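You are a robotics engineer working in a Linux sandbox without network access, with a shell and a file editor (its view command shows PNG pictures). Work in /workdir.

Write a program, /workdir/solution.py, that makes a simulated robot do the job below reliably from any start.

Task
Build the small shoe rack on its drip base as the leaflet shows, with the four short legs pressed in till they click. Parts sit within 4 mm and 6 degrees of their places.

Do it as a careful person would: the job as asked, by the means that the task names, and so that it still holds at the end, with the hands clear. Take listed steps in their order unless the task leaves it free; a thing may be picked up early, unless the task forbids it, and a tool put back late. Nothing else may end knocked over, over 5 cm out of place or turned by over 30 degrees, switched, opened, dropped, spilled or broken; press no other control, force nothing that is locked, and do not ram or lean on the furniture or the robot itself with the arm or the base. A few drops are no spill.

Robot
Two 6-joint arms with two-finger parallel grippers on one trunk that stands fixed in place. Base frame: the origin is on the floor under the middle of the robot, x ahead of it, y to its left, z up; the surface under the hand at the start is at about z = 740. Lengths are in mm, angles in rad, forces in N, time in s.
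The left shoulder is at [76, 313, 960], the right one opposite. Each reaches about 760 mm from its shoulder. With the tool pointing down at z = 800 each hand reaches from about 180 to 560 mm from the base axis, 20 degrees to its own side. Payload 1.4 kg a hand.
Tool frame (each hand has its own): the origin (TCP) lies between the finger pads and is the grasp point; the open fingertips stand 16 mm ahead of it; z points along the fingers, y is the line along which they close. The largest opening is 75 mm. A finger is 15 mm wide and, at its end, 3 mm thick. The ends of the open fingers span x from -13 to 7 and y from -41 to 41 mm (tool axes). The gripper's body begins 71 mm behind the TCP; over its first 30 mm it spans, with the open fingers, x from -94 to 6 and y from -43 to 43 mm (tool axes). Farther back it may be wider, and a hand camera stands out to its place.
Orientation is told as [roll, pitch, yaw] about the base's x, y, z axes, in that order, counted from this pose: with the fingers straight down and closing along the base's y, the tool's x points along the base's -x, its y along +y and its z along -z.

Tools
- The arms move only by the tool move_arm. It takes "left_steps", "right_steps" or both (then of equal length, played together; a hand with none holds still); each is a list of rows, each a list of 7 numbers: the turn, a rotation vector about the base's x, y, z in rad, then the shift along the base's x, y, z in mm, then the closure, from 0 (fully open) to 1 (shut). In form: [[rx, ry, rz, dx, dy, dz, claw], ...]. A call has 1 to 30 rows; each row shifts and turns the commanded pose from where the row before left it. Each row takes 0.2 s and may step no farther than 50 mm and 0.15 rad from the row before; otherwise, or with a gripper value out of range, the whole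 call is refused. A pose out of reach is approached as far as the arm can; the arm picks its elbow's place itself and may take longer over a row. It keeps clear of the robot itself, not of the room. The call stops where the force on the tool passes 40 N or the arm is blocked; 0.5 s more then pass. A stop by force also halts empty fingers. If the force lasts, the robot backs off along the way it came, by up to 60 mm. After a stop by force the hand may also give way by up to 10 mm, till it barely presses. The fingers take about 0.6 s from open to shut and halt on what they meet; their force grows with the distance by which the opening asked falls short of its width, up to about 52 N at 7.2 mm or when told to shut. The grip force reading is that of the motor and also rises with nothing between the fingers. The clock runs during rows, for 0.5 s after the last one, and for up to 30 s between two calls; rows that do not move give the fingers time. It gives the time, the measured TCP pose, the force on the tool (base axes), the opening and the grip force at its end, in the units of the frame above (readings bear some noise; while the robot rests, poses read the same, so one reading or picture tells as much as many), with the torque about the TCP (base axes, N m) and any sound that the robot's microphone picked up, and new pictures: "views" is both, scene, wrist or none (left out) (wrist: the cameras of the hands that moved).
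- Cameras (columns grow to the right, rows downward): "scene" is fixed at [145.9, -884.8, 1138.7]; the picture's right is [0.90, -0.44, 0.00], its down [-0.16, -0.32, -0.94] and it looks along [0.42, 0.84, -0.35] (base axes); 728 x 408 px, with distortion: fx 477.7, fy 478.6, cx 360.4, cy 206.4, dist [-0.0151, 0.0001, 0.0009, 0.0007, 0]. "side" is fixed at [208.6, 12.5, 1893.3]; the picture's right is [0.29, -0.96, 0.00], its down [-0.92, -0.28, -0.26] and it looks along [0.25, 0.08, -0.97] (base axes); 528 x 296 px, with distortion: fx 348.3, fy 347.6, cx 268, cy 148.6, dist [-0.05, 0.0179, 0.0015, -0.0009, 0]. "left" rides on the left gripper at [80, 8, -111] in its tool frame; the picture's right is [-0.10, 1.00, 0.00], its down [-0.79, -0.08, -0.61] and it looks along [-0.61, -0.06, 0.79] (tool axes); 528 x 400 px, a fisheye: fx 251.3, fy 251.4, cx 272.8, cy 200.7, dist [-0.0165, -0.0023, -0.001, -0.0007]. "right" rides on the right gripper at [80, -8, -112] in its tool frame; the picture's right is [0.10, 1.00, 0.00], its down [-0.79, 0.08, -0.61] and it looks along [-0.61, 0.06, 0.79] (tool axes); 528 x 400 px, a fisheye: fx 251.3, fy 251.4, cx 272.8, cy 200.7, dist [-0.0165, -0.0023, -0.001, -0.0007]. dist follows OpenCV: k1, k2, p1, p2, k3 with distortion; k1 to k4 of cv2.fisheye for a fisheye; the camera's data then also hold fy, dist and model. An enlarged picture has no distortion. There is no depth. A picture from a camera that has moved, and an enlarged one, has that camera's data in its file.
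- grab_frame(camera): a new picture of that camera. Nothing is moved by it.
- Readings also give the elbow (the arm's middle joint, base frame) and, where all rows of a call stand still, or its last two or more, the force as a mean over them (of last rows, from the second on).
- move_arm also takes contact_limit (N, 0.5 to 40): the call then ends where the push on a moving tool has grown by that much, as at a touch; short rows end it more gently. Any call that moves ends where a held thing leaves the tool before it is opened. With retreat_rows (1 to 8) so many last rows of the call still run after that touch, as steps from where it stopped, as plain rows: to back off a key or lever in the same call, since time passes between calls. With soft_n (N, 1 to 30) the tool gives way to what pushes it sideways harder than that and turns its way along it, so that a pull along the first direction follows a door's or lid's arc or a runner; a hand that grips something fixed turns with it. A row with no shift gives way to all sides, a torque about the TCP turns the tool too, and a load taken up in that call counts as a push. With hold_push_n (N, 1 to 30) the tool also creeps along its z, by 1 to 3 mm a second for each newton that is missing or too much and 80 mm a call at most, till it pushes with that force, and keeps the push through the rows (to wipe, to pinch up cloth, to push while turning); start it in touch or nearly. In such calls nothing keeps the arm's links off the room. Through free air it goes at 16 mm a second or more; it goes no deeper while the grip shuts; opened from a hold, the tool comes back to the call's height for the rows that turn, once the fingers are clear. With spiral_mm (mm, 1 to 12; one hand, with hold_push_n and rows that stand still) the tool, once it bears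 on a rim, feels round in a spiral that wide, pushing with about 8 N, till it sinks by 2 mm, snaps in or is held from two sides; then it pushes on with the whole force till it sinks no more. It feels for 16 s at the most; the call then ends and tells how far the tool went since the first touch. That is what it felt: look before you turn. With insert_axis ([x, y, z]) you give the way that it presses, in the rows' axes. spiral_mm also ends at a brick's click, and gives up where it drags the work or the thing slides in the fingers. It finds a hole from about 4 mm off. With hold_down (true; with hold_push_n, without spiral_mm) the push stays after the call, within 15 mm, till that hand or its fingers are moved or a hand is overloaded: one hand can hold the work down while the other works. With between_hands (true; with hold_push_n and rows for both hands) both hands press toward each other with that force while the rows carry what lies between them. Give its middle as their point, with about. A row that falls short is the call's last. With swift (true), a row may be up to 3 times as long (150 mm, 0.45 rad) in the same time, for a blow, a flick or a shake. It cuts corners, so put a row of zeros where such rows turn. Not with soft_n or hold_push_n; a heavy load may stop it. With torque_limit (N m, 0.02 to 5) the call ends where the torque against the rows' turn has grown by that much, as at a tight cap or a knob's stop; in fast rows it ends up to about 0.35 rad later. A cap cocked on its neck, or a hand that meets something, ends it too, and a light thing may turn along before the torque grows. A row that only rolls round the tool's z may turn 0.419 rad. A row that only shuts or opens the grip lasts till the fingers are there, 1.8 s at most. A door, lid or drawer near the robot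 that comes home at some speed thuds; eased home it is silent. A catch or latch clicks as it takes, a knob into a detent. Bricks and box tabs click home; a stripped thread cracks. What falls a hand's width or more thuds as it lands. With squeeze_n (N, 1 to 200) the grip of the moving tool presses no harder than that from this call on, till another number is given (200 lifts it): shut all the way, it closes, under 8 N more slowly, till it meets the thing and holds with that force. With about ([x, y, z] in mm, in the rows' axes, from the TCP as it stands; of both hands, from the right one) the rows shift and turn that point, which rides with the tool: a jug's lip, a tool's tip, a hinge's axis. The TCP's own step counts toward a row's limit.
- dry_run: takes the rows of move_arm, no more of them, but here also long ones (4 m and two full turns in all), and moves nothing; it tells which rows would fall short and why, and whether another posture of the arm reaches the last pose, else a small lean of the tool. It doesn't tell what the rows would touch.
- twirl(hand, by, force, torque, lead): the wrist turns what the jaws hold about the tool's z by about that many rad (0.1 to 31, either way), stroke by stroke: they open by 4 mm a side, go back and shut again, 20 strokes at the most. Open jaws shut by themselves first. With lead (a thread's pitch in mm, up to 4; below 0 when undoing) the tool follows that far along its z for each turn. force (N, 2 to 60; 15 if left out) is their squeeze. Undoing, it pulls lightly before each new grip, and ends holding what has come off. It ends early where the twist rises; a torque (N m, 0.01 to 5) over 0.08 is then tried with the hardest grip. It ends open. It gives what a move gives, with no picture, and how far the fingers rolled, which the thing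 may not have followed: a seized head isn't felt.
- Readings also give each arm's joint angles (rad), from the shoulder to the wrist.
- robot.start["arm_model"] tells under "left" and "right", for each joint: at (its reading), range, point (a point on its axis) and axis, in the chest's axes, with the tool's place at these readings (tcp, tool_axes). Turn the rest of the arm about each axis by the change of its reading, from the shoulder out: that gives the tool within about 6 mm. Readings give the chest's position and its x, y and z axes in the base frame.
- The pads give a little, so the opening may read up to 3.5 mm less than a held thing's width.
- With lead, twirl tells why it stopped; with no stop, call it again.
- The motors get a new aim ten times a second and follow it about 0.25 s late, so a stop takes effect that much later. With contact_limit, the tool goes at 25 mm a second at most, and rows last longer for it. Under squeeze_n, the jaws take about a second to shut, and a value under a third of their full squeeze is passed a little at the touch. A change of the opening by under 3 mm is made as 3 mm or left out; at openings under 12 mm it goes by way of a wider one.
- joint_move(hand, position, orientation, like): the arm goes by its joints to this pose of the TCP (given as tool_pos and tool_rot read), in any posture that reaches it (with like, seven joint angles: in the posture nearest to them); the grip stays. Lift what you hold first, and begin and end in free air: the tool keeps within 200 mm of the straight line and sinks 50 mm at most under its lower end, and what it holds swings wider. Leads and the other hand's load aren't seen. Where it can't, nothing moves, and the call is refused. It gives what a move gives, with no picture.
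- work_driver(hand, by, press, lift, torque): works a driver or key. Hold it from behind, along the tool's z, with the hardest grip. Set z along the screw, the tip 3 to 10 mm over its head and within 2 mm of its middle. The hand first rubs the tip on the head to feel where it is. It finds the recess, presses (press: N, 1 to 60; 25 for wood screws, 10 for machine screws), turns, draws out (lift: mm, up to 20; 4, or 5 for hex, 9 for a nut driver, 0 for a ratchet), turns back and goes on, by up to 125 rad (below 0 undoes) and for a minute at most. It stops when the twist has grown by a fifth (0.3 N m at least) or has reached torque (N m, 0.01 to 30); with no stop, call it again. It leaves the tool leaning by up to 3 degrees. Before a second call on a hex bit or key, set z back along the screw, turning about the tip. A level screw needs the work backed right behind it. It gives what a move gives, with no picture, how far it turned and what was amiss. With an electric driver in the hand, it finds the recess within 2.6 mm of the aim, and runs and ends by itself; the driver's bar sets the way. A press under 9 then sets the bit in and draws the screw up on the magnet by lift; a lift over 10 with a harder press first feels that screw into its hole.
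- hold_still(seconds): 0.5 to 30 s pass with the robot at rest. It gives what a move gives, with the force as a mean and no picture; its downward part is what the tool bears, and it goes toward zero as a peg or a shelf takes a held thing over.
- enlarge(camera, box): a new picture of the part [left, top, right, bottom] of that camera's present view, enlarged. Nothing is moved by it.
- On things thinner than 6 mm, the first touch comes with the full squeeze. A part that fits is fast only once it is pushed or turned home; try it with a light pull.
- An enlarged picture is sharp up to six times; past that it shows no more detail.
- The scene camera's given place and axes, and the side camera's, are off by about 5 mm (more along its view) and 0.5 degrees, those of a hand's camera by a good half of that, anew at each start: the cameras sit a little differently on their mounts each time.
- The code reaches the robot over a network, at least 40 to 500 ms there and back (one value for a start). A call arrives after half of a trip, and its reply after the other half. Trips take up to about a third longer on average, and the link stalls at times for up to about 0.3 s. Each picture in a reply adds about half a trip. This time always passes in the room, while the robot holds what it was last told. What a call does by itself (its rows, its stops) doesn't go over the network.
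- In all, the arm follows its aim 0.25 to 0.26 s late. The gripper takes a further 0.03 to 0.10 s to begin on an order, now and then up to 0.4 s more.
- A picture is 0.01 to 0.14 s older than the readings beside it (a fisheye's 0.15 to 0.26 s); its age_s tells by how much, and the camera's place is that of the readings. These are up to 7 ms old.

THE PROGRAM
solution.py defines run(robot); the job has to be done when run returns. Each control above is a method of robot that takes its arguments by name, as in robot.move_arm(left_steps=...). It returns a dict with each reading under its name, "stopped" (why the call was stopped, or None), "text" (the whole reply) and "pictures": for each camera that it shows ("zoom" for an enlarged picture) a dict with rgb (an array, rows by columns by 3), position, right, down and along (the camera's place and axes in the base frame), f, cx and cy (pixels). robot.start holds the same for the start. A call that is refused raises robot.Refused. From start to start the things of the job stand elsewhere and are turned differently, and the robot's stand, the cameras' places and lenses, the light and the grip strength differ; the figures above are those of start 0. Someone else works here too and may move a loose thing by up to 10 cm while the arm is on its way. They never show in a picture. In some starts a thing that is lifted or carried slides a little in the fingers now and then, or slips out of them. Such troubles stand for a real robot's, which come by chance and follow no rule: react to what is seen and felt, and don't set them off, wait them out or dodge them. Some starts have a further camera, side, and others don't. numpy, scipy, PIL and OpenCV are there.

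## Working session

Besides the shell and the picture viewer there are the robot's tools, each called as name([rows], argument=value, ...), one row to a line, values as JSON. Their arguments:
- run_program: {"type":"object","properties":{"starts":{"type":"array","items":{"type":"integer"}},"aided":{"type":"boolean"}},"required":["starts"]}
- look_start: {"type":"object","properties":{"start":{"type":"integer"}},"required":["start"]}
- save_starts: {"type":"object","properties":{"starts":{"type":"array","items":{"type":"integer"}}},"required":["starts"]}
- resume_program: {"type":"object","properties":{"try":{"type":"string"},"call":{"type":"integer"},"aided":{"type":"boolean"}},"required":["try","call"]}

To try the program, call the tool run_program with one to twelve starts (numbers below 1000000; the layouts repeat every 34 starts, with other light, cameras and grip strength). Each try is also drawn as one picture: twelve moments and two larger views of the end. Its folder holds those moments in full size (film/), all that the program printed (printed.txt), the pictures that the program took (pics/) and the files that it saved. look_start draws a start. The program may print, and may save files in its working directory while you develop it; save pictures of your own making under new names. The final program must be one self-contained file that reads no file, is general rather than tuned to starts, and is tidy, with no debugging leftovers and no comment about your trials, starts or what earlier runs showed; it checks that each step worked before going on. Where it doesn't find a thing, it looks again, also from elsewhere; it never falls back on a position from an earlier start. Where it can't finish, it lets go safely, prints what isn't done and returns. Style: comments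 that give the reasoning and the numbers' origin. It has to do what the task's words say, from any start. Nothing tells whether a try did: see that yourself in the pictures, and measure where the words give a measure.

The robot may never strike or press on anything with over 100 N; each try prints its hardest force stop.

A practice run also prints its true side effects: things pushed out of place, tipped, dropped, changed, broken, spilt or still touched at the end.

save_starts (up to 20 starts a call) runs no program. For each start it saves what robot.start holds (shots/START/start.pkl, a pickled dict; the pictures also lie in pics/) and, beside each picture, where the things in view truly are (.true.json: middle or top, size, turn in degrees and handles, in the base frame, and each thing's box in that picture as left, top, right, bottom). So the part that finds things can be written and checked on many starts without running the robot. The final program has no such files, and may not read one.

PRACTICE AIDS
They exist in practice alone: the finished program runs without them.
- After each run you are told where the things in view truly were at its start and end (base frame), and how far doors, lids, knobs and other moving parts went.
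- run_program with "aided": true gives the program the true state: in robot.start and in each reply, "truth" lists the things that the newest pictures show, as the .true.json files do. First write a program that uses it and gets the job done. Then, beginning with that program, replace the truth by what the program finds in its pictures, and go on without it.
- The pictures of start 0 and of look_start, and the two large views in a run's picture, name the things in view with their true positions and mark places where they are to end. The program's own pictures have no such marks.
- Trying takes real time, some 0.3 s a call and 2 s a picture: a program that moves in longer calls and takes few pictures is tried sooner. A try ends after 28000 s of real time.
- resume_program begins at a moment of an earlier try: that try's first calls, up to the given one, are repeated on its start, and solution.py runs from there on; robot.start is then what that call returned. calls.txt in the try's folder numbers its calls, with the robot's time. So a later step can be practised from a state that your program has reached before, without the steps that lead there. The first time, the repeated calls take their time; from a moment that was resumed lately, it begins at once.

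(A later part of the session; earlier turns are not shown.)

```bash
cd /workdir; cat src/f_scene.py
```

```text
# ------------------------------------------------------------------------------------------------
# The table: what stands on it, where to look at it from, and how to get about over it.
# ------------------------------------------------------------------------------------------------
STANDING = spread(0.7, 0.7, 0, 0, 0, 0.2)  # a thing on the table, from one look to the next
NEW = spread(6, 9, 0, 0, 0, 3)             # a thing that was found by its colour
FALLEN = spread(3, 3, 3, 3, 3, 3)          # and a part that was found as an odd spot
SPOTS = np.mgrid[200:900:50, -600:601:50, TABLE + 20:TABLE + 21].reshape(3, -1).T
# The four ways in which a bar fills about the same room: as it is, end for end, and both upside down.
FLIPS = [pose(np.diag([x, x * z, z]), [0, 0, BAR_HEIGHT * (z < 0)]) for z in (1, -1) for x in (1, -1)]
FITS, GONE = 0.55, 0.38  # share of a thing's edges that is found: about 0.7 in the right place, under 0.3 elsewhere


def kit():
    """The things that are sought beside the base, each with what stands in it, all about the origin."""
    def make(kind, parent=None, rel=None, sigma=None):
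        return Body(kind, SHAPES[kind], parent, on_table(0, 0, 0) if rel is None else rel, sigma)

    holder, rest, leaflet = make("holder"), make("rest"), make("leaflet")
    parts = [make(kind, holder, shift(HOLDER_ROWS[kind], y, HOLDER_FLOOR), spread(0.3, 0.3, 0, 1, 1, 0))
             for kind in ("leg", "post") for y in np.linspace(-SOCKET_Y, SOCKET_Y, 4)]
    parts += [make("handle", holder, shift(x, 0, HOLDER_FLOOR), spread(0.5, 0.5, 0, 0, 1, 0.3))
              for x in HOLDER_ROWS["handle"]]
    rods = [make("rod", rest, notch, spread(0.5, 1.5, 0, 0, 0, 0.1)) for notch in NOTCHES]
    card = make("card", leaflet, pose(rot_y(29.7 * DEG), [0, 0, 46]))
    return [[holder] + parts, [rest] + rods] + [[make("bar")] for _ in range(4)] + [[leaflet, card]]


def lookouts(side):
    """Joint angles, well inside their ranges, at which the camera faces the table."""
    q = np.random.default_rng(0).uniform([-1.4, -0.9, 0.8, -0.6, -0.9, -1.7], [0.6, 1.0, 2.7, 1.38, 0.9, 1.7], (40000, 6))
    q[:, 0] *= SIDE[side]
    eyes = np.concatenate([forward(part, side) @ MOUNT[side] for part in np.split(q, 10)])
    clear = eyes[:, :3, :3] @ unit([0, -0.4, 1])  # the middle of the picture's part above the fingers
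    x, y, z = eyes[:, :3, 3].T
    q = q[(clear[:, 2] < -0.25) & (x > 150) & (y * SIDE[side] > -120) & (z > TABLE + 130)]
    return q[stand_gap(q) > 30]


def likelihood(middle, width):
    """For each of the spots on the table, how likely a thing is there."""
    return np.exp(-0.5 * (norm(SPOTS[:, :2] - middle) / width) ** 2) + 0.01


def outlined(bodies):
    return [b for b in bodies if len(b.shape.edges)]


def around(T, distance=125):
    """The region near a pose; by default, where a thing may be that someone has moved by up to 10 cm."""
    return T[:2, 3] + [[-distance], [distance]]


def covers(body, T):
    """Whether a pose's origin lies over or under the body, or within 10 mm of that."""
    place = (inv(body.pose) @ T)[:2, 3]
    return ((place > body.shape.low[:2] - 10) & (place < body.shape.high[:2] + 10)).all()


def alike(A, B):
    """Whether two long things at these poses would stand in each other's way, one along the other."""
    across, along = abs((inv(A) @ B)[:2, 3])
    return across < 24 and along < 130 and abs(wrap(yaw_of(A) - yaw_of(B), np.pi)) < 30 * DEG


def off_axis(arm, points):
    """The angle from the axis of the arm's camera to the middle of the points."""
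    return np.arccos(unit(apply(inv(arm.eye.pose), points).mean(0))[2])


def in_sight(c, field):
    """Which points, in the camera's axes, show well: off the picture's border and the shut fingers."""
    across, down = np.moveaxis(unit(c[..., :2]) * np.arctan2(norm(c[..., :2]), c[..., 2])[..., None], -1, 0)
    return (np.hypot(across, down) < field) & (abs(down) < 0.72) & (down < 0.9 * np.maximum(abs(across) - 0.15, 0) - 0.2)


def overlook(eyes, spots):
    """How well (0 to 1) each spot on the table is seen from each place: from near, and from above."""
    distance = cdist(eyes, spots)
    steep = (eyes[:, 2:] - spots[:, 2]) / distance
    return np.clip((750 - distance) / 300, 0, 1) * np.clip((steep - 0.35) / 0.35, 0, 1)


def from_aside(blind, eyes, points):
    """How well each point is seen from each place: from near, across the level direction `blind`, and at a
    slant that tells heights as well as distances."""
    rays = points - eyes[:, None]
    across, steep = abs(np.cross(unit(rays * [1, 1, 0]), blind)[..., 2]), -unit(rays)[..., 2]
    return (0.2 + across) * ramp(steep, 0, 0.35) * np.clip((0.95 - steep) / 0.25, 0.3, 1) / np.maximum(norm(rays), 200)


def novelty(eyes, past):
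    """A look from within 80 mm of a past one tells less that is new."""
    return np.clip(cdist(eyes, past).min(1, keepdims=True) / 80, 0.1, 1)


class Table:
    surveyed = False

    def __init__(self, robot):
        self.robot, self.things, self.base = robot, [], None
        self.lost = []     # things, each with what stands in it, that are to be found again
        self.doubted = []  # places where a lost part seemed to be, but didn't show well or couldn't be taken
        self.arms = [Arm(robot, side) for side in SIDE]
        self.lookouts = {arm: lookouts(arm.side) for arm in self.arms}

    def other(self, arm):
        return self.arms[arm is self.arms[0]]

    def free_arms(self):
        return [arm for arm in self.arms if not arm.held]

    def obstacles(self, *but):
        return [b for b in self.things if b not in but and b.chain()[-1].kind != "hand"]

    def roots(self):
        """The things that stand on the table by themselves, and whose edges are fitted."""
        return [b for b in self.things if b.parent is None and b.sigma.any()]

    def family(self, body):
        return [b for b in self.things if body in b.chain()]

    # -- getting about ---------------------------------------------------------------------------
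    def route(self, arm, T, opening=None, beside=None):
        """A way to T, with the other hand where it is or at the pose `beside`. That arm gets 15 mm more room,
        since the robot leaves a way that brings its arms nearer than about that."""
        other = self.other(arm)
        q = other.q if beside is None else other.calibration.joints(beside)
        return plan_route(arm, arm.calibration.joints(T), self.obstacles(), other.balls(q[None])[0] + [0, 0, 0, 15], opening)

    def go(self, arm, T, opening=None):
        """Takes the tool to T by a free way; if there is none, the other arm first makes room. Empty fingers
        get a new opening at the start, or else at the end if a thing is still near them."""
        if opening is not None and all(clearance(arm.balls(arm.q[None], width), self.obstacles())[0] > 7
                                       for width in np.linspace(arm.width, opening, 5)):
            arm.set_empty_fingers(opening)
        corners, other, arm.goal = self.route(arm, T), self.other(arm), arm.calibration.joints(T)
        if corners is None and not other.held:
            self.park(other)
            corners = self.route(arm, T)
        if corners is None:
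            raise Trouble(f"no free way for the {arm.side} arm")
        arm.follow(eased(arm, corners), rest=2)
        if opening is not None:
            arm.set_empty_fingers(opening)

    def park(self, arm):
        corners = self.route(arm, arm.calibration.true(parked(arm))) if norm(arm.q - parked(arm)) > 0.15 else None
        if corners is not None:
            arm.follow(eased(arm, corners), rest=2)

    # -- looking ---------------------------------------------------------------------------------
    def screens(self, arm, *own):
        """Gives what may hide things from this arm's camera: all things, and the other arm as it is now."""
        other = self.other(arm)
        arms = [Body("arm", Balls(other.balls(other.q[None], loaded=False)[0])), *own]
        return lambda: arms + [b for b in self.things if b.kind not in ("rest", "unknown")]

    def known(self):
        """The lines (a, b, c: a x + b y + c < 0 inside) 30 mm around all things, once all are found. The
        table's front edge may be nearer than that."""
        if not self.surveyed:
            return []
        corners = np.concatenate([b.corners()[:, :2] for b in self.roots()])
        return np.r_[ConvexHull(corners).equations - [0, 0, 30], [[-1, 0, corners[:, 0].min()]]]

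    def picture(self, arm, points=None):
        """A new picture of this arm's camera; with points, an enlarged one of the room around them."""
        if points is None:
            picture = self.robot.grab_frame(camera=arm.side)["pictures"][arm.side]
        else:  # the 528 px span 170 mm or more: on a finer scale the shapes' own errors would show
            c = apply(inv(arm.eye.pose), points)
            pixels = arm.view.pixels(c)
            least = np.clip(arm.view.focal[0] * 85 / norm(c).mean(), 44, 70)
            half = np.clip(np.ptp(pixels, axis=0).max() / 2 + 12, least, arm.view.size.min() / 2)
            middle = np.clip((pixels.min(0) + pixels.max(0)) / 2, half, arm.view.size - half)
            box = np.r_[middle - half, middle + half].astype(int).tolist()
            picture = self.robot.enlarge(camera=arm.side, box=box)["pictures"]["zoom"]
        return View(picture, arm.eye, self.screens(arm, arm.hand), self.known)

    def look(self, arms, focus=(), close=None):
        """Fits the hands, what they hold and the things in `focus` to new pictures. `close` gives sets of
        points of which enlarged pictures are taken as well. Returns, for each thing of which enough shows,
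        the share of its edges that lie where they should."""
        fresh, views = [arm for arm in arms if not arm.has_looked or close is None], []
        before = {root: root.corners() for root in self.roots()}
        for arm in fresh:
            arm.view = self.picture(arm)
            views.append(arm.view)
            self.orient(arm)
        views += self.close_ups(arms, close()) if close else []
        for arm in arms:
            own = [view for view in views if view.eye is arm.eye]
            if any(view is not arm.view for view in own):
                locate(own, outlined(self.obstacles()), [arm.hand], tries=0)
        loose = list(focus) + [arm.grip for arm in arms if arm.held]
        for body in loose:
            self.fit_one(views, body)
        for arm in arms:
            if arm.held and len(arms) > 1:  # the other camera sees what this one can't tell
                locate(views, outlined(self.things), [arm.hand], tries=2)
                self.fit_one(views, arm.grip)
                hit, total = tally([view for view in views if view.eye is not arm.eye], [arm.held])
                if hit < (FITS + 0.05) * total:
                    self.widen(views, outlined(self.things), arm.hand, 2.5)
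                locate(views, outlined(self.things), [arm.hand, arm.grip], tries=0, catch=9)
        shares = self.fit(arms, fresh, views, loose)
        for bar in [*focus, *(arm.held for arm in arms if arm.held)]:
            if bar.kind == "bar" and len(bar.facing) > 1 and self.face_bar(bar, views):
                raise Reversed("the bar is the other way round")
        for root, corners in before.items():
            if norm(root.corners() - corners).max() > 22:
                raise Trouble(f"the {root.kind} stands elsewhere than it seemed")
        return shares

    def close_ups(self, arms, sets):
        """Enlarged pictures of sets of points, best by a camera whose hand holds nothing; one does for all
        sets if they lie within 120 px."""
        views = []
        for arm in sorted(arms, key=lambda arm: arm.held is not None):
            able = [arm.view.sees(points, self.things).all() and off_axis(arm, points) < 0.8 for points in sets]
            mine, sets = ([points for points, can in zip(sets, able) if can == want] for want in (True, False))
            if mine and np.ptp(arm.view.pixels(apply(inv(arm.eye.pose), np.concatenate(mine))), axis=0).max() < 120:
                mine = [np.concatenate(mine)]
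            views += [self.picture(arm, points) for points in mine]
        return views

    def widen(self, views, shown, body, factor):
        """Seeks a body that fits badly farther around its home, and keeps the result if it is clearly better."""
        near, sigma, (hit, total) = body.rel, body.sigma, tally(views, shown)
        body.rel, body.sigma = body.home, sigma * factor
        locate(views, shown, [body], tries=4, blur=6)
        locate(views, shown, [body], tries=2)
        better, of = tally(views, shown)
        self.note_find(body, 'wide', hit, total, better / (of + 1e-9))
        if better - GONE * of > hit - GONE * total + max(6, 0.03 * total):
            body.home = near = body.rel
        body.rel, body.sigma = near, sigma

    def fit_one(self, views, body):
        """Fits one thing by itself. A held one that doesn't fit nearby may have slid in the fingers."""
        shown = outlined(self.family(body))
        locate(views, shown, [body], tries=2)
        hit, total = tally(views, shown)
        if body.kind == "grip" and hit < (FITS - 0.05) * total:
            self.widen(views, shown, body, np.array([4, 1, 4, 1, 4, 1]))
        if body.kind == "grip" and shown[0].kind == "rod":  # only its ends tell where it lies along its length
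            along = np.r_[shown[0].rel[:3, 1] / body.sigma[:3], 0, 0, 0]
            take_best(samples(views, shown), [body], [d * along for d in np.arange(-15, 16, 1.5)], 4, (2.0, 1.2))

    def orient(self, arm):
        """Fits the hand to its picture. A thing that isn't where it was is sought in the same picture."""
        world = outlined(self.obstacles())
        locate([arm.view], world, [arm.hand], blur=6 if arm.hand.sigma[3:].max() > 2 * DEG else 3)
        hit, total = tally([arm.view], world)
        if hit < FITS * total:
            self.widen([arm.view], world, arm.hand, 2.5)
        score = agreement(samples([arm.view], world))
        for root in self.roots():
            hit, total = sum((score.get(b, 0) for b in self.family(root)), np.zeros(2))
            if total > 25 and hit < GONE * total and self.find(arm.view, self.family(root), around(root.pose)):
                arm.hand.rel = arm.hand.home
                locate([arm.view], world, [arm.hand, root])

    def fit(self, arms, fresh, views, loose):
        """The last fit of a look, of everything at once. The arms with a fresh picture learn from it."""
        things = outlined(self.things)
        free = [arm.hand for arm in arms] + list(dict.fromkeys(loose + self.roots()))
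        covariance = np.linalg.inv(locate(views, things, free, tries=0, rounds=2))
        own = {body: covariance[6 * k:6 * k + 6, 6 * k:6 * k + 6] for k, body in enumerate(free)}
        for arm in arms:
            hit, total = tally([arm.view], outlined(self.obstacles()))
< truncated lines 273-307 >
...0)
        for score, T in scan(view, family, region, 6):
            if root.kind in ("base", "rest") and T[:3, 0] @ before[1][:3, 0] < 0:  # both ends look alike
                T = T @ pose(rot_z(np.pi))
            root.put(None, T @ on_table(0, 0, 0), NEW)
            locate([view], outlined(family), [root], rounds=1)
            found = agreement(samples([view], outlined(family))).values()
            hit, total = sum(found, np.zeros(2))
            self.note_find(root, score, hit, total, min((h / t for h, t in found if t > 10), default=0))
            if hit > (GONE + 0.05) * total > 12:
                fits = hit > FITS * total and all(h > GONE * t for h, t in found if t > 10)
                fits &= root.kind != "leaflet" or score > 0.8  # its print is full of edges
                results.append((hit / (total + 15) + 0.4 * score, fits, root.rel))
        self.things = before[0]
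        root.put(None, *before[1:])
        return sorted(results, key=lambda r: -r[0])

    def find(self, view, family, region):
        """Takes a thing into the known ones where it fits a view well, if it does anywhere in the region."""
        for _, fits, T in self.sightings(view, family, region):
            if fits:
                self.things = list(dict.fromkeys(self.things + family))
                family[0].put(None, T, NEW)
                family[0].facing = [0, 0]  # only a fall turns a bar upside down
                return True
        return False

    def note_find(self, *a):
        pass

    def face_bar(self, bar, views):
        """Finds which way round a bar is, by fitting it in each way that it may be. Earlier looks count too, but
        no more than one good look does. Tells whether it was otherwise than it seemed."""
        start, home, sigma, worth = bar.rel, bar.home, bar.sigma, np.array(bar.facing, float)
        for k in range(len(worth)):
            bar.put(bar.parent, start @ FLIPS[k], FALLEN if bar.parent else NEW / 2)
            locate(views, [bar], [bar], tries=2)
            hit, total = tally(views, [bar])
            worth[k] += max(hit - GONE * total, 0)
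        self.note_face(bar, worth)
        best = worth.argmax()
        bar.rel, bar.home, bar.sigma = start @ FLIPS[best], home @ FLIPS[best], sigma
        bar.facing = np.maximum(worth[np.arange(len(worth)) ^ best] - worth[best], -25)  # two flips give a third
        return best > 0

    def note_face(self, *a):
        pass

    def recentre(self):
        """The first picture sets the things' axes no better than that hand's readings. This moves all things
        together, over the table, to where the looks of both arms agree best with their readings."""
        both = [(arm.calibration, arm.calibration.sway()) for arm in self.arms]
        change = -np.linalg.solve(sum(A.T @ c.inverse @ A for c, A in both), sum(A.T @ c.weights for c, A in both))
        for body in self.obstacles():
            if body.parent is None:
                body.put(None, pose(rot_z(change[2]), [*change[:2], 0]) @ body.rel, body.sigma)
        for arm in self.arms:
            arm.calibration.follow_room(change)
            arm.reckon()

    def anchor(self, arm):
        """An arm's first look may be 6 degrees off. It is fitted to the base, which can't be mistaken."""
        base, view = Body("base", SHAPES["base"], None, on_table(0, 0, 0)), View(arm.view.lens, arm.eye, lambda: [arm.hand])
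        for _, T in scan(view, [base], WHOLE_TABLE, 1):
            base.put(None, T @ base.rel, 8 * NEW)
            view.screens = lambda: [arm.hand, base]
            refine(samples([view], [base]), [base, arm.hand], 18, (9, 7, 5, 4, 3, 2))
            locate([view], [base], [base, arm.hand], tries=0, rounds=3)
            hit, total = tally([view], [base])
            self.note_find(base, _, hit, total, 0)
            if hit > FITS * total > 70:
                if self.base is None:
                    self.base = base
                    self.things.append(base)
                    base.put(None, base.rel, STANDING)
                twin = max(base.pose @ TWINS["base"], key=lambda T: T[:3, 0] @ self.base.pose[:3, 0])
                arm.hand.rel = self.base.pose @ inv(twin) @ arm.pose
                return True
        arm.reckon()
        return False

    def go_look(self, arms, points, weights, past, field=0.92, sight=overlook):
        """Takes a picture of the points, and if possible of the base, from a place unlike the past ones."""
        if self.base:
            corners = apply(self.base.pose, np.mgrid[-180:181:180, -95:96:95, 20:21].reshape(3, -1).T)
            points = np.r_[points, corners]
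            weights = np.r_[weights / weights.sum(), np.full(9, 0.03 if arms[0].calibration.looks else 1)]
            field = np.r_[np.full(len(points) - 9, field), np.full(9, 0.92)]

        def worth(eyes):
            return weights * sight(eyes, points) * novelty(eyes, past)

        (total, T), arm = max(((self.lookout(arm, points, worth, field), arm) for arm in arms), key=lambda r: r[0][0])
        past.append((T @ arm.eye.rel)[:3, 3])
        if total > 0:
            self.go(arm, T, opening=0)
        arm.view = self.picture(arm)
        return arm

    def confirm(self, family, T, past):
        """Has a close look at a place where a thing seemed to be. Returns the arm that looked."""
        root = family[0]
        root.put(None, T, NEW)
        points = np.concatenate([b.corners() for b in outlined(family)])
        arm = self.go_look(self.free_arms(), points, np.ones(len(points)), past, 0.65 if root.kind == "bar" else 0.85)
        self.orient(arm)
        views = [arm.view]
        if self.find(arm.view, family, around(T, 50)) and root.kind == "bar":
            views.append(self.picture(arm, root.corners()))
            self.face_bar(root, views)
            locate(views, [root], [root], tries=2)
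            hit, total = tally(views, [root])
            self.note_find(root, 'confirm', hit, total, 0)
            if hit < (GONE + 0.1) * total:
                self.things.remove(root)
        self.fit([arm], [arm], views, [])
        return arm

    def seek(self, wanted, middle, width):
        """Looks at the spots seen the least, with each arm in turn, and follows up what shows there, till all
        wanted things are found. They are likeliest within `width` of `middle`. A place that was looked at in
        vain counts for less. Returns what isn't found."""
        need, leads, tried, past, turns = likelihood(middle, width), [], [], [np.zeros(3)], itertools.cycle(self.free_arms())
        for count in range(18 + 3 * len(wanted)):
            first = {family[0].kind: family for family in wanted[::-1]}
            leads = [(worth, kind, T) for worth, kind, T in leads
                     if kind in first and not any(covers(b, T) for b in self.roots())]
            best = max(leads, key=lambda lead: lead[0], default=[0])
            if best[0] > np.interp(count, (10, 25), (0.55, 0.4)) and all(arm.calibration.looks for arm in self.arms):
                tried.append(best[1:])
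                leads = [(worth * 0.65 ** (kind == best[1] and alike(T, best[2])), kind, T) for worth, kind, T in leads]
                arm = self.confirm(first[best[1]], best[2], past)
            else:
                arm = self.go_look([next(turns)], SPOTS, need, past)
                if not (arm.calibration.looks or self.anchor(arm)):
                    continue
                self.orient(arm)
                self.fit([arm], [arm], [arm.view], [])
            for family in wanted:  # the leaflet is only to be kept clear of, and needs no close look
                if family[0].kind == "leaflet" and family[0] not in self.things:
                    self.find(arm.view, family, WHOLE_TABLE)
            wanted = [family for family in wanted if family[0] not in self.things]
            if not wanted:
                break
            need *= 1 - 0.8 * arm.view.sees(SPOTS, self.things) * overlook(arm.eye.pose[None, :3, 3], SPOTS)[0]
            for kind, family in {family[0].kind: family for family in wanted}.items():
                found = self.sightings(arm.view, family, WHOLE_TABLE)
                leads += [(worth * 0.87 ** sum(k == kind and alike(T, U) for k, U in tried), kind, T)
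                          for n, (worth, _, T) in enumerate(found) if not any(alike(T, better[2]) for better in found[:n])]
        return [family[0] for family in wanted]

    @contextlib.contextmanager
    def keeping_off(self, *boxes):
        """Meanwhile the hands keep out of these boxes over the table, in which unknown things may be."""
        unknown = Body("unknown", block_shape(*boxes), None, on_table(0, 0, 0))
        self.things.append(unknown)
        try:
            yield
        finally:
            self.things.remove(unknown)

    def survey(self):
        """Finds all things. Till then the hands keep over the posts' height, and off the leaflet's side."""
        with self.keeping_off(([150, -900, 0], [1200, 900, 140]), ([560, -900, 0], [1200, 900, 270])):
            missing = self.seek(kit(), [500, 0], 260)
        if missing and missing[0].kind != "leaflet":
            raise DeadEnd(f"the {missing[0].kind if self.base else 'base'} can't be found")
        self.recentre()
        self.surveyed = True

    # -- finding again ---------------------------------------------------------------------------
    def overview(self, points, weights, past, enlarged=False, sight=overlook):
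        """A look by a free arm from a lookout. Its views stay true when the arm moves on."""
        arm = self.go_look(self.free_arms(), points, weights, past, 0.7 if enlarged else 0.92, sight)
        self.orient(arm)
        views = [arm.view] + (self.close_ups([arm], [points]) if enlarged else [])
        self.fit([arm], [arm], views, [])
        hand = Body("hand", arm.hand.shape, None, arm.pose)
        eye = Body("eye", None, hand, arm.eye.rel)
        eye.wood = arm.eye.wood
        return [View(view.lens, eye, self.screens(arm, hand), self.known) for view in views]

    def doubts(self, part):
        """How often a part's place has disappointed lately."""
        balls = part.shape.balls[:, :3]
        return sum(cdist(apply(part.pose, balls), apply(T, balls)).min(1).mean() < 8 for T in self.doubted[-8:])

    def fit_fallen(self, part, views, starts, handicap):
        """Fits a part from each of these poses, a bar also turned over. Returns the best fit's pose, its worth
        and its lead over the other ways round."""
        flips, results = FLIPS[:4 if part.kind == "bar" else 1], []
        for T, flip in itertools.product(starts, flips):
            part.put(None, T @ flip, FALLEN)
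            locate(views, [part], [part], tries=2)
            hit, total = tally(views, [part])
            self.note_find(part, 'fallen', hit, total, handicap())
            results.append((hit - (GONE + handicap() + 0.05 * min(self.doubts(part), 4)) * total, part.pose))
        worth, T = max(results, key=lambda r: r[0])
        return T, worth, worth - max((w for w, U in results if len(flips) > 1 and norm(way(T, U)[3:]) > 1), default=0)

    def hunt(self, part, seats):
        """Seeks a part that may lie in any way, first around where it was, or that has dropped into one of the
        seats. What looks like it is looked at closely, till it fits from two sides; the longer the search,
        the less well it has to fit. Tells whether it was found."""
        guess, last = part.pose, part.corners().mean(0)
        ground, need = Ground([b for b in self.obstacles() if b.kind != "unknown"]), likelihood(last[:2], 60)
        maps, views, past, promising, agreed = [], [], [np.zeros(3)], False, 0

        def handicap():
            """How much more of its edges the part has to show, because it would float or lie inside things by
            more than a socket's depth; or how much less, because it fills odd spots."""
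            floating, sunk = ground.support(part.pose[None], part.shape)
            odd = oddness(maps, part.pose[None], part.shape)[0]
            return 0.012 * floating[0] + 0.5 * (sunk > 2).mean() ** 2 - 0.3 * np.clip(odd, -0.1, 0.4)

        for count in range(26):
            part.rel = guess
            new = self.overview(part.corners(), np.ones(8), past, True) if promising else self.overview(SPOTS, need, past)
            need *= 1 - 0.6 * new[0].sees(SPOTS) * overlook(new[0].eye.pose[None, :3, 3], SPOTS)[0]
            maps, views = maps[-2:] + [(new[0], odd_map(new[0], self.base))], views[-4:] + new
            self.things.append(part)
            starts = fallen_poses(maps, part.shape, ground, last)[:1 if agreed else 4] + seats * (not agreed)
            if promising and len(part.shape.tubes) == 1:  # only its ends tell where a tube lies along its length
                along = unit(np.ptp(part.shape.balls[:, :3], axis=0))
                starts += [guess @ shift(*d * along) for d in (-18, -12, -6, 6, 12, 18)]
            part.rel, worth, lead = self.fit_fallen(part, views, [guess] + starts, handicap)
            hit, total = tally(new, [part])
            fits = hit > (np.interp(count, (6, 18), (FITS, GONE + 0.1)) + max(handicap(), -0.04)) * total > 5
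            if promising and not fits:
                self.doubted.append(guess)
            guess, agreed, promising = part.pose, (agreed + fits) * promising, worth > 1.5
            self.note_hunt(part, maps, views, agreed, lead)
            if promising and agreed >= 2 and lead > 14 - 2 * agreed:
                part.put(self.base, inv(self.base.pose) @ guess, FALLEN / 2)
                part.facing = [0, -5, -5, -5]
                return True
            self.things.remove(part)
        return False

    def note_hunt(self, *a):
        pass

    def forget(self, body):
        self.lost.append(self.family(body))
        self.things = [b for b in self.things if b not in self.lost[-1]]

    def find_lost(self, slots):
        """A thing that stood on the table is sought standing, as someone may have moved it; a part also lying,
        and in these slots."""
        while self.lost:
            family = self.lost[0]
            body, corners = family[0], np.concatenate([b.corners() for b in family])
            stood = body.parent is None and body.sigma.any()
            height = corners[:, 2].max() - TABLE if stood else BAR_HEIGHT
            with self.keeping_off(([*corners.min(0)[:2] - 100, 0], [*corners.max(0)[:2] + 100, height])):
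                body.put(None, body.pose, body.sigma)
                last = body.pose
                if not stood or body.kind in ("leg", "post", "rod") or self.seek([family], last[:2, 3], 80):
                    body.rel = last
                    if body.kind not in LIFT or not self.hunt(body, [s.pose() for s in slots if s.kind == body.kind]):
                        raise DeadEnd(f"the {body.kind} can't be found")
            self.lost.pop(0)
```

```bash
cd /workdir; sed -n 265,325p src/f_scene.py
```

```text
    def fit(self, arms, fresh, views, loose):
        """The last fit of a look, of everything at once. The arms with a fresh picture learn from it."""
        things = outlined(self.things)
        free = [arm.hand for arm in arms] + list(dict.fromkeys(loose + self.roots()))
        covariance = np.linalg.inv(locate(views, things, free, tries=0, rounds=2))
        own = {body: covariance[6 * k:6 * k + 6, 6 * k:6 * k + 6] for k, body in enumerate(free)}
        for arm in arms:
            hit, total = tally([arm.view], outlined(self.obstacles()))
            self.note_find(arm.hand, 'fit', hit, total, 0)
            if arm in fresh and hit > GONE * total:
                arm.calibration.add(arm.q, arm.pose, own[arm.hand] * np.outer(arm.hand.sigma, arm.hand.sigma))
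            arm.has_looked = True
        score = agreement(samples(views, things))
        for body in self.roots():
            hit, total = sum((score.get(b, 0) for b in self.family(body)), np.zeros(2))
            shrink = np.clip(np.sqrt(np.diag(own[body])), 0.5, 1) if hit > FITS * total > 50 else 1
            body.put(None, body.rel, np.maximum(body.sigma * shrink, STANDING))
        for arm in self.arms:
            arm.grip.home = arm.grip.rel
        return {body: hit / total for body, (hit, total) in score.items() if total > 6}

    def lookout(self, arm, points, worth, field=0.92):
        """The tool pose, well clear of all else, from which the points are best seen within `field` rad of
        the camera's axis, with its worth. worth(places) gives that of each point from each camera place."""
        q, other = self.lookouts[arm], self.other(arm)
        eyes = arm.calibration.true(q) @ arm.eye.rel
        value = worth(eyes[:, :3, 3]) * np.exp(-0.04 * norm(q - arm.q))[:, None]
        for part in np.array_split(np.arange(len(q)), 8):
            value[part] *= in_sight((points - eyes[part, None, :3, 3]) @ eyes[part, :3, :3], field)
        best = np.argsort(-value.sum(1))[:min(1200, value.any(1).sum())]
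        balls = arm.balls(q[best], 0) + [0, 0, 0, 30]
        best = best[clearance(balls, self.obstacles(), other.balls(other.q[None])[0]) > 10][:80]
        screens = self.screens(arm)()
        total, k = max(((value[k] @ ~hidden(eyes[k, :3, 3], points, screens), k) for k in best), default=(0, 0))
        return total, arm.calibration.true(q[k])

    # -- finding ---------------------------------------------------------------------------------
    def sightings(self, view, family, region):
        """Where a thing, with what stands in it, fits a view, the best place first. Gives for each the worth,
        whether the edges of all its parts fit, and the pose."""
        root, results = family[0], []
        before, self.things = (self.things, root.rel, root.sigma), list(dict.fromkeys(self.things + family))
        root.rel = on_table(0, 0, 0)
        for score, T in scan(view, family, region, 6):
            if root.kind in ("base", "rest") and T[:3, 0] @ before[1][:3, 0] < 0:  # both ends look alike
                T = T @ pose(rot_z(np.pi))
            root.put(None, T @ on_table(0, 0, 0), NEW)
            locate([view], outlined(family), [root], rounds=1)
            found = agreement(samples([view], outlined(family))).values()
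            hit, total = sum(found, np.zeros(2))
            self.note_find(root, score, hit, total, min((h / t for h, t in found if t > 10), default=0))
            if hit > (GONE + 0.05) * total > 12:
                fits = hit > FITS * total and all(h > GONE * t for h, t in found if t > 10)
                fits &= root.kind != "leaflet" or score > 0.8  # its print is full of edges
                results.append((hit / (total + 15) + 0.4 * score, fits, root.rel))
        self.things = before[0]
        root.put(None, *before[1:])
        return sorted(results, key=lambda r: -r[0])

    def find(self, view, family, region):
        """Takes a thing into the known ones where it fits a view well, if it does anywhere in the region."""
```

```bash
cd /workdir; sed -n 1,390p src/g_job.py
```

```text
# ------------------------------------------------------------------------------------------------
# The job.
# ------------------------------------------------------------------------------------------------
BASE_SEAT, BAR_DEPTH = 8.0, 20.0
RISE = {"leg": LEG - BAR_DEPTH, "post": POST - BAR_DEPTH, "bar": POCKET_FLOOR}  # to the seat of the next part
HANDOVER, DETOUR = 3.0, 15.0  # costs, beside those of postures and gaps: of a handover, and of a further change of grip
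# A held part can shift and turn only along the pads; the second is for a rod.
IN_PADS = spread(2, 0.3, 2, 0.4, 2, 0.4), spread(5, 0.3, 5, 0.4, 2, 0.4)
NUDGED = spread(2, 2, 0, 0, 0, 1)         # a thing on the table that is about to be picked from
DEPTH = {"leg": BOSS_TOP - BASE_SEAT, "post": BAR_DEPTH, "handle": BAR_DEPTH, "bar": BAR_DEPTH, "rod": 12.0}
TIPS = {"leg": [[0, 0, 0]], "post": [[0, 0, 0]], "rod": [[0, -SOCKET_X, 0], [0, SOCKET_X, 0]],
        "bar": [[0, -SOCKET_Y, 0], [0, SOCKET_Y, 0]], "handle": [[0, -SOCKET_Y, 0], [0, SOCKET_Y, 0]]}
PLAY = {"leg": spread(0.2, 0.2, 0.5, 0.7, 0.7, 0), "post": spread(0.6, 0.6, 0.5, 1.5, 1.5, 0),
        "bar": spread(1.5, 1.5, 0.7, 0.7, 1.5, 0.7), "rod": spread(1, 2, 0.7, 0.3, 0, 0.3),
        "handle": spread(1.5, 1.5, 0.7, 0.7, 2, 0.7)}
# A rod has only 2 mm of play at each end. So it comes down with one end low and 5 mm short of its wall,
# slides up to that wall, and only then is its other end lowered.
SLANT = pose(rot_x(-3 * DEG))
WAY_IN = {kind: [shift(0, 0, depth + 8), shift(0, 0, depth - 9)] for kind, depth in DEPTH.items()}
WAY_IN["rod"] = [shift(0, -5, 28) @ SLANT, shift(0, -5, 11.5) @ SLANT, shift(0, 2.5, 11.5) @ SLANT, shift(0, 2, 4)]


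class Slot:
    """A place in the rack. It follows the parts that carry it, as they were last seen."""

    def __init__(self, kind, base, x, y, under=()):
        self.kind, self.base, self.x, self.y, self.under = kind, base, x, y, under
        self.part, self.checked = None, False
        self.z = under[0].z + RISE[under[0].kind] + ROD_R * (kind == "rod") if under else TABLE + BASE_SEAT

    @property
    def carriers(self):
        return [slot.part for slot in self.under]

    def pose(self):
        base, under = self.base.pose, [slot.part.pose if slot.part else slot.pose() for slot in self.under]
        if self.kind == "leg":
            return base @ shift(self.x, self.y, BASE_SEAT)
        if self.kind in ("post", "handle"):
            y = self.y * np.sign(under[0][:3, 1] @ base[:3, 1])
            return pose(rot_z(yaw_of(under[0])), [*apply(under[0], [0, y, RISE["bar"]])[:2], self.z])
        if self.kind == "bar":  # its pockets face the middle
            ends = np.array([apply(T, [0, 0, RISE[self.under[0].kind] + BAR_DEPTH]) for T in under])
            along = -np.sign(self.x) * base[:3, 1]
        else:
            ends = np.array([apply(T, [0, self.y * np.sign(T[:3, 1] @ base[:3, 1]), POCKET_FLOOR + ROD_R]) for T in under])
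            along = base[:3, 0]
        along = (ends[1] - ends[0]) * np.sign((ends[1] - ends[0]) @ along)
        return pose(rot_z(np.arctan2(-along[0], along[1])), [*ends.mean(0)[:2], self.z])


def rack_slots(base):
    """All places, as the leaflet's steps 2 to 8."""
    ends, sides = (-SOCKET_X, SOCKET_X), (-SOCKET_Y, SOCKET_Y)
    pegs = [Slot("leg", base, x, y) for x in ends for y in sides]
    steps = [pegs]
    for tier in range(2):
        bars = [Slot("bar", base, x, 0, [peg for peg in pegs if peg.x == x]) for x in ends]
        rods = [Slot("rod", base, 0, y, bars) for y in (-POCKET_PITCH, 0, POCKET_PITCH)]
        pegs = [Slot("post", base, bar.x, y, [bar]) for bar in bars for y in sides]
        steps += [bars, rods, [Slot("handle", base, bar.x, 0, [bar]) for bar in bars] if tier else pegs]
    return steps


class Job(Table):
    def __init__(self, robot):
        super().__init__(robot)
        self.steps = []                            # the slots
        self.tried, self.past = [], [np.zeros(3)]  # the parts and the lookouts that were tried for the present one
        self.base_stays = False

    def stand_off(self, arm, T, opening=None):
        """The nearest pose above or behind T that is well clear of all things, with a free line to T.
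        The less the arm is known there, the more room it keeps."""
        other, results = self.other(arm), []
        room = min(10 + 2.5 * norm(arm.calibration.doubt(arm.calibration.joints(T))[:3]), FAR)
        for direction in (EZ, -T[:3, 2], unit(EZ - T[:3, 2]), unit(-T[:3, 2] * [1, 1, 0] + 0.2 * EZ)):
            line = np.array([shift(*(d * direction)) @ T for d in range(0, 121, 8)])
            q = arm.calibration.joints(line)
            gaps = clearance(arm.balls(q, opening, loaded=False), self.obstacles(), other.balls(other.q[None])[0])
            cost = posture_cost(q)
            for k in range(3, len(line)):
                results.append((cost[k] - min(gaps[1:k].min(), 6) - min(gaps[k], room) / 2 + 0.1 * k, len(results), line[k]))
        return min(results)[2]

    # -- picking ---------------------------------------------------------------------------------
    def approach(self, arm, part, twin, grip, opening):
        """Brings the hand to the pose part.pose @ twin @ grip, with a look from just before it."""
        kind, other, root = part.kind, self.other(arm), part.chain()[-1]

        def goal():
            return part.pose @ twin @ grip

        def gate():
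            return goal() @ shift(0, 0, -45) if other.held is part else self.stand_off(arm, goal(), opening)

        self.go(arm, gate(), opening)
        for _ in range(3):  # a look that corrects much has started far off, and is checked by another
            before = inv(arm.pose) @ goal()
            if other.held is part:
                shares = self.look([arm], [other.hand])
            else:
                root.sigma = np.maximum(root.sigma, NUDGED * (root is not self.base))
                shares = self.look([arm], list(dict.fromkeys([root, part])), lambda: [part.corners()] * (kind == "bar"))
            if shares.get(part, 0) < GONE - 0.05:
                raise Missing(part)
            change, T = norm((inv(arm.pose) @ goal() - before)[:3, 3]), gate()
            arm.line(T, step=6)
            arm.settle(T, within=1.5, tries=2)
            if change < 7:
                break
        fingers = arm.balls(arm.calibration.joints(goal()[None]))
        if other.held is part and clearance(fingers, [], other.balls(other.q[None], loaded=False)[0])[0] < 1:
            raise Trouble(f"the {kind} has shifted, and leaves no room for the second hand")
        arm.enter(goal())
        arm.settle(goal(), within=1.2, tries=2)

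    def close_on(self, arm, part, twin, grip):
        kind, opening = part.kind, WIDTH[part.kind] + 2 * MARGIN
        self.approach(arm, part, twin, grip, opening)
        if kind != "base" and part.shape.distance(grip[None, :3, 3])[0] > 5:  # the fingertips go down to the table
            arm.line(part.pose @ twin @ grip @ shift(0, 0, 6), step=2, learn=0)
        arm.set_opening(0)
        if abs(arm.width - WIDTH[kind] + 1.5) > 3.5:
            arm.set_opening(opening)
            raise Trouble(f"the fingers missed the {kind}")

    def grasp(self, arm, part, twin, grip):
        self.close_on(arm, part, twin, grip)
        slip = untwist(inv(arm.pose) @ part.pose @ twin @ grip) * [1, 0, 1, 0, 1, 0]
        arm.grip.put(arm.hand, twist(slip), IN_PADS[part.kind == "rod"])
        part.put(arm.grip, inv(grip), np.zeros(6))
        arm.held, self.other(arm).held = part, None

    def let_go(self, arm, parent, place, sigma):
        """Opens the fingers on a part that is supported at `place`, and takes the hand away."""
        part = arm.held
        arm.relax()
        arm.held = None
        part.put(parent, place if parent is None else inv(parent.pose) @ place, sigma)
        self.withdraw(arm, part)

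    def withdraw(self, arm, part):
        arm.set_opening(WIDTH[part.kind] + 2 * MARGIN)
        arm.line(self.stand_off(arm, arm.pose), step=6)

    def pick(self, arm, part, k):
        """Lifts a part by its grip number k, unless the hand has it already."""
        if arm.held is not part:
            grip = GRIPS[part.kind][0][k]
            twin = inv(part.pose) @ reach_table(arm, part.kind, part.pose, grip[None], self.obstacles(), True)[1][0]
            self.tried.append(part)
            self.park(self.other(arm))
            self.grasp(arm, part, twin, grip)
            arm.line(raised(arm.pose, LIFT[part.kind]), step=5)
            self.tried.pop()

    def hand_over(self, giver, meeting, twin, grip):
        part, taker, opening = giver.held, self.other(giver), WIDTH[giver.held.kind] + 2 * MARGIN
        gate = meeting @ giver.grip.rel @ part.rel @ twin @ grip @ shift(0, 0, -45)
        self.park(taker)
        if self.route(taker, gate, opening, meeting) is None:  # it couldn't get around the giver, so it goes first
            if self.route(taker, gate, opening) is None:
                self.park(giver)
            self.go(taker, gate, opening)
        self.go(giver, meeting)
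        self.grasp(taker, part, twin, grip)
        giver.set_opening(opening)
        giver.line(giver.pose @ shift(0, 0, -45))
        self.park(giver)

    # -- placing ---------------------------------------------------------------------------------
    def watch(self, arm, points, past):
        """A camera can't tell distance well, so the other arm comes to look at the points from across
        this one's line of sight. Returns the arms that look."""
        watcher, eye = self.other(arm), arm.eye.pose
        blind, urgent = unit((points - eye[:3, 3]) * [1, 1, 0]), 1.5 - 0.5 * in_sight(apply(inv(eye), points), 0.9)

        def worth(eyes):
            return urgent * from_aside(blind, eyes, points) * novelty(eyes, past)

        for _ in range(3):
            total, T = self.lookout(watcher, points, worth, 0.7)
            past.append((T @ watcher.eye.rel)[:3, 3])
            if total > 0 and self.route(watcher, T, 0) is not None:
                self.go(watcher, T, opening=0)
                return [arm, watcher]
        return [arm]

    def insert(self, arm, slot, twin):
        """Brings the held part into its slot, such that it has the pose slot.pose() @ twin there."""
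        part, kind, past = arm.held, slot.kind, [np.zeros(3)]
        tips, way_in = np.array(TIPS[kind], float), WAY_IN[kind]

        def tool(place):
            return slot.pose() @ place @ twin @ inv(arm.grip.rel @ part.rel)

        def offsets():
            return apply(inv(slot.pose()) @ part.pose @ inv(twin), tips) - tips

        def ends():
            return [apply(slot.pose(), tip + [[0, 0, DEPTH[kind] - 12], [0, 0, DEPTH[kind] + 22]]) for tip in tips]

        self.go(arm, tool(raised(way_in[0], 6)))
        for _ in range(2):
            arm.shake(tool(raised(way_in[0], 6)))
            lookers = self.watch(arm, apply(slot.pose(), tips + [0, 0, DEPTH[kind] + 5]), past)
            for _ in range(3):  # a look that corrects much has started far off, and is checked by another
                before = offsets()
                self.check_hold(arm, self.look(lookers, slot.carriers, ends), slot)
                change = norm((offsets() - before)[:, :2]).max()
                self.note_look(kind, before, offsets())
                arm.line(tool(way_in[0]), step=4)
                arm.settle(tool(way_in[0]), apply(arm.grip.rel @ part.rel @ inv(twin), tips))
                if change < 3:
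                    break
            arm.clicked = False
            for place in way_in[1:]:
                arm.line(tool(place), step=2, learn=0)
            if offsets()[:, 2].max() < DEPTH[kind] - 4:
                arm.line(tool(shift(0, 0, -2)), step=3, learn=0)
            for push in (3,) if kind == "rod" else (3, 5, 7):  # wriggling lets the chamfers lead the hand
                height = offsets()[:, 2].mean()
                arm.shake(tool(shift(0, 0, max(height - 3, 0))), (0, 0, -push), learn=0, size=0.7 if kind == "rod" else 1)
                if offsets()[:, 2].mean() < 1 and height < 3.5:
                    break
            if kind == "leg" and offsets()[0, 2] < 10 and not arm.clicked:
                if arm.pose[2, 3] - slot.z - offsets()[0, 2] > DEPTH[kind] + 17:  # or the fingers would press on the boss
                    self.press(arm)
                if not arm.clicked:  # it stands in its socket, and can be taken there by a better grip
                    self.let_go(arm, self.base, slot.pose(), PLAY[kind])
                    raise Trouble("the leg hasn't clicked")
            elif kind != "leg" and offsets()[:, 2].mean() > 2:
                self.look(lookers, slot.carriers, ends)
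            self.note_look('in', offsets(), offsets())
            if arm.clicked if kind == "leg" else offsets()[:, 2].max() < 7:
                break
            arm.relax()
            arm.line(raised(arm.pose, way_in[0][2, 3] + 6 - offsets()[:, 2].mean()), step=4)
        else:
            raise Trouble(f"the {kind} doesn't go in")
        slot.part, slot.checked = part, False
        self.let_go(arm, self.base, slot.pose(), PLAY[kind])
        if kind != "leg":
            self.verify(slot, lookers, ends)

    def press(self, arm):
        """Pushes a leg home. It clicks at 7 to 15 N. The arm counts as blocked from about 25 N on, and at full
        reach from 14; wriggling then frees what the joints' friction has taken of the push."""
        start = arm.pose
        try:
            for push in (10, 14, 18, 21, 24):
                if not arm.clicked:
                    arm.line(raised(start, arm.pose[2, 3] - start[2, 3]), force=(0, 0, -push), learn=0, rest=3)
        except Stopped:
            for push in (8, 11):
                if not arm.clicked:
                    with contextlib.suppress(Stopped):
                        arm.shake(arm.pose, (0, 0, -push), learn=0)

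    def check_hold(self, arm, shares, slot):
        if shares.get(arm.held, 1) < GONE - 0.1:
            raise Trouble(f"the {slot.kind} doesn't show in the fingers")
        for body in slot.carriers or [self.base]:
            if shares.get(body, 1) < GONE - 0.1:
                raise Missing(body)

    def verify(self, slot, arms, close):
        """Looks whether the part sits in its slot. If it doesn't, it is taken as loose again."""
        part, tips = slot.part, np.array(TIPS[slot.kind], float)
        part.sigma = PLAY[slot.kind] + spread(0, 0, 2, 0.7 * (len(tips) > 1), 0, 0)
        try:
            share = self.look(arms, slot.carriers + [part], close).get(part, 1)
        except Reversed:
            share = 0
        off = apply(inv(slot.pose()) @ part.pose, tips) - tips
        part.sigma = PLAY[slot.kind]
        self.note_look('PLACED ' + slot.kind + f' {share:.2f}', off, off)
        if share < GONE - 0.05 or off[:, 2].max() > 3.5:
            slot.part, part.home = None, part.rel
            raise Trouble(f"the {slot.kind} doesn't sit in its place")
        part.facing = [0]

    def check_shelf(self, shelf):
        """A rod's end that lies on a tooth or on the back wall is only 12 mm off its seat, and the look after
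        placing a rod often shows just its other end. So each bar's pockets get a close look from above and one
        from aside."""
        ends = [[20, y, 38] for y in (-POCKET_PITCH, 0, POCKET_PITCH)]
        views = [self.overview(apply(bar.pose, ends), np.ones(3), self.past, True, sight)[-1] for bar in shelf[0].carriers
                 for sight in (overlook, functools.partial(from_aside, self.base.pose[:3, 0]))]
        self.past = [np.zeros(3)]
        for slot in shelf:
            self.check_ends(slot, views)

    def check_ends(self, slot, views):
        """Fits a rod as seated, and with either end up beside its pocket. Unless the first does best, or nearly
        so, the rod is taken as loose again."""
        rod, seat, results = slot.part, inv(self.base.pose) @ slot.pose(), []
        for x, z, lever in [(0, 0, 1), *itertools.product(range(-16, 17, 8), [12], (-2 * SOCKET_X, 2 * SOCKET_X))]:
            rod.put(self.base, seat @ twist(np.array([x / 2, 0, z / 2, z / lever, 0, -x / lever])), 2 * PLAY["rod"])
            locate(views, [rod], [rod], tries=0)
            hit, total = tally(views, [rod])
            results.append((hit / (total + 1) + 0.05 * (z == 0), z, rod.rel))
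        share, z, place = max(results, key=lambda result: result[0])
        self.note_end(slot, results)
        if z > 0 or share < GONE:
            rod.put(self.base, place, 2 * PLAY["rod"])
            slot.part = None
            raise Trouble("a rod's end isn't in its pocket")
        rod.put(self.base, seat, PLAY["rod"])
        slot.checked = True

    def note_end(self, *a):
        pass

    def note_look(self, *a):
        pass

    # -- choosing --------------------------------------------------------------------------------
    def pick_costs(self, parts):
        """For each arm and part, what each grip costs. A part in a hand is the only choice, as it is held.
        A pick that went wrong makes that part dearer."""
        costs = {}
        for arm in self.arms:
            if arm.held:
                same = np.arange(len(GRIPS[arm.held.kind][0])) == arm.name_grip()
                return {(arm, arm.held): np.where(same, 0, np.inf)}
        for arm, part in itertools.product(self.arms, parts):
            cost = reach_table(arm, part.kind, part.pose, GRIPS[part.kind][0], self.obstacles(), True)[0]
            costs[arm, part] = cost + 1.5 * self.tried.count(part)
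        return costs

    def handovers(self, here, there):
        """Plans in which one hand picks a part and the other takes it over."""
        firsts, plans = {}, []
        picks = [(c + more, arm, k, part) for (arm, part), cost in here.items()
                 for k, (c, more) in enumerate(zip(cost, GRIPS[part.kind][1] + crowding(part.kind))) if c < np.inf]
        for _, arm, k, part in sorted(picks, key=lambda pick: pick[0]):
            firsts.setdefault((arm, k), part)
        for (arm, k), part in list(firsts.items())[:8]:
            liking, taker = GRIPS[part.kind][1], self.other(arm)
            wanted = np.minimum(there[taker], 2 * liking + DETOUR)
            cost, *handover = plan_handover(arm, taker, part.kind, arm.grips(part.kind)[k], wanted, self.obstacles())
            plans.append((here[arm, part][k] + liking[k] + HANDOVER + cost, arm, part, k, handover))
        return plans

    def astray(self):
        """Parts that have fallen or sit badly. They are in the way of any other, and are taken first."""
        used = [slot.part for step in self.steps for slot in step]
        return [b for b in self.things if b.parent is self.base and b not in used]

    def fill(self, slot):
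        """Brings a part into the slot in the easiest way, or else takes one step toward that."""
        kind, liking = slot.kind, GRIPS[slot.kind][1]
        astray = [b for b in self.astray() if b.kind == kind]
        here = self.pick_costs(astray or [b for b in self.things if b.kind == kind and b.parent is not self.base])
        if not here:
            raise DeadEnd(f"no {kind} is left")
        if slot in self.steps[1]:  # bars near the base go first: they are hard to get at once the rack is tall
            gap = {bar: self.base.shape.distance(apply(inv(self.base.pose), bar.corners())).min() for _, bar in here}
            here = {(arm, bar): cost + 2.5 * ramp(gap[bar], 20, 70) for (arm, bar), cost in here.items()}
        there = {arm: reach_table(arm, kind, slot.pose(), arm.grips(kind), self.obstacles(*astray))[0] + liking
                 for arm in self.arms}
        plans = [(cost[k] + there[arm][k], arm, part, k, None) for (arm, part), cost in here.items()
                 for k in [np.argmin(cost + there[arm])]]
        direct = min(plan[0] for plan in plans)
        if kind == "bar" and direct > 9 and self.restage(here, there, direct - 2):
            return
        if direct > (9 if kind == "bar" else 6):
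            plans += self.handovers(here, there)
        cost, arm, part, k, handover = min(plans, key=lambda plan: plan[0])
        self.note(kind, cost, arm.side, GRIPS[kind][0][k], tuple(handover) if handover else None)
        if cost == np.inf:
            if kind == "bar" or not self.restage(here, there):
                raise Trouble(f"no hand can bring a {kind} to its place")
            return
        self.pick(arm, part, k)
        if handover:
            self.hand_over(arm, *handover)
        else:
            place = reach_table(arm, kind, slot.pose(), arm.grips(kind)[k, None], self.obstacles())[1][0]
            self.insert(arm, slot, inv(slot.pose()) @ place)

    def note(self, *a):
        pass

    # -- making room -----------------------------------------------------------------------------
    def free_spots(self, part, bodies):
        """Places on the table, well clear of the bodies, where a part may be stood; a rod would roll there."""
```

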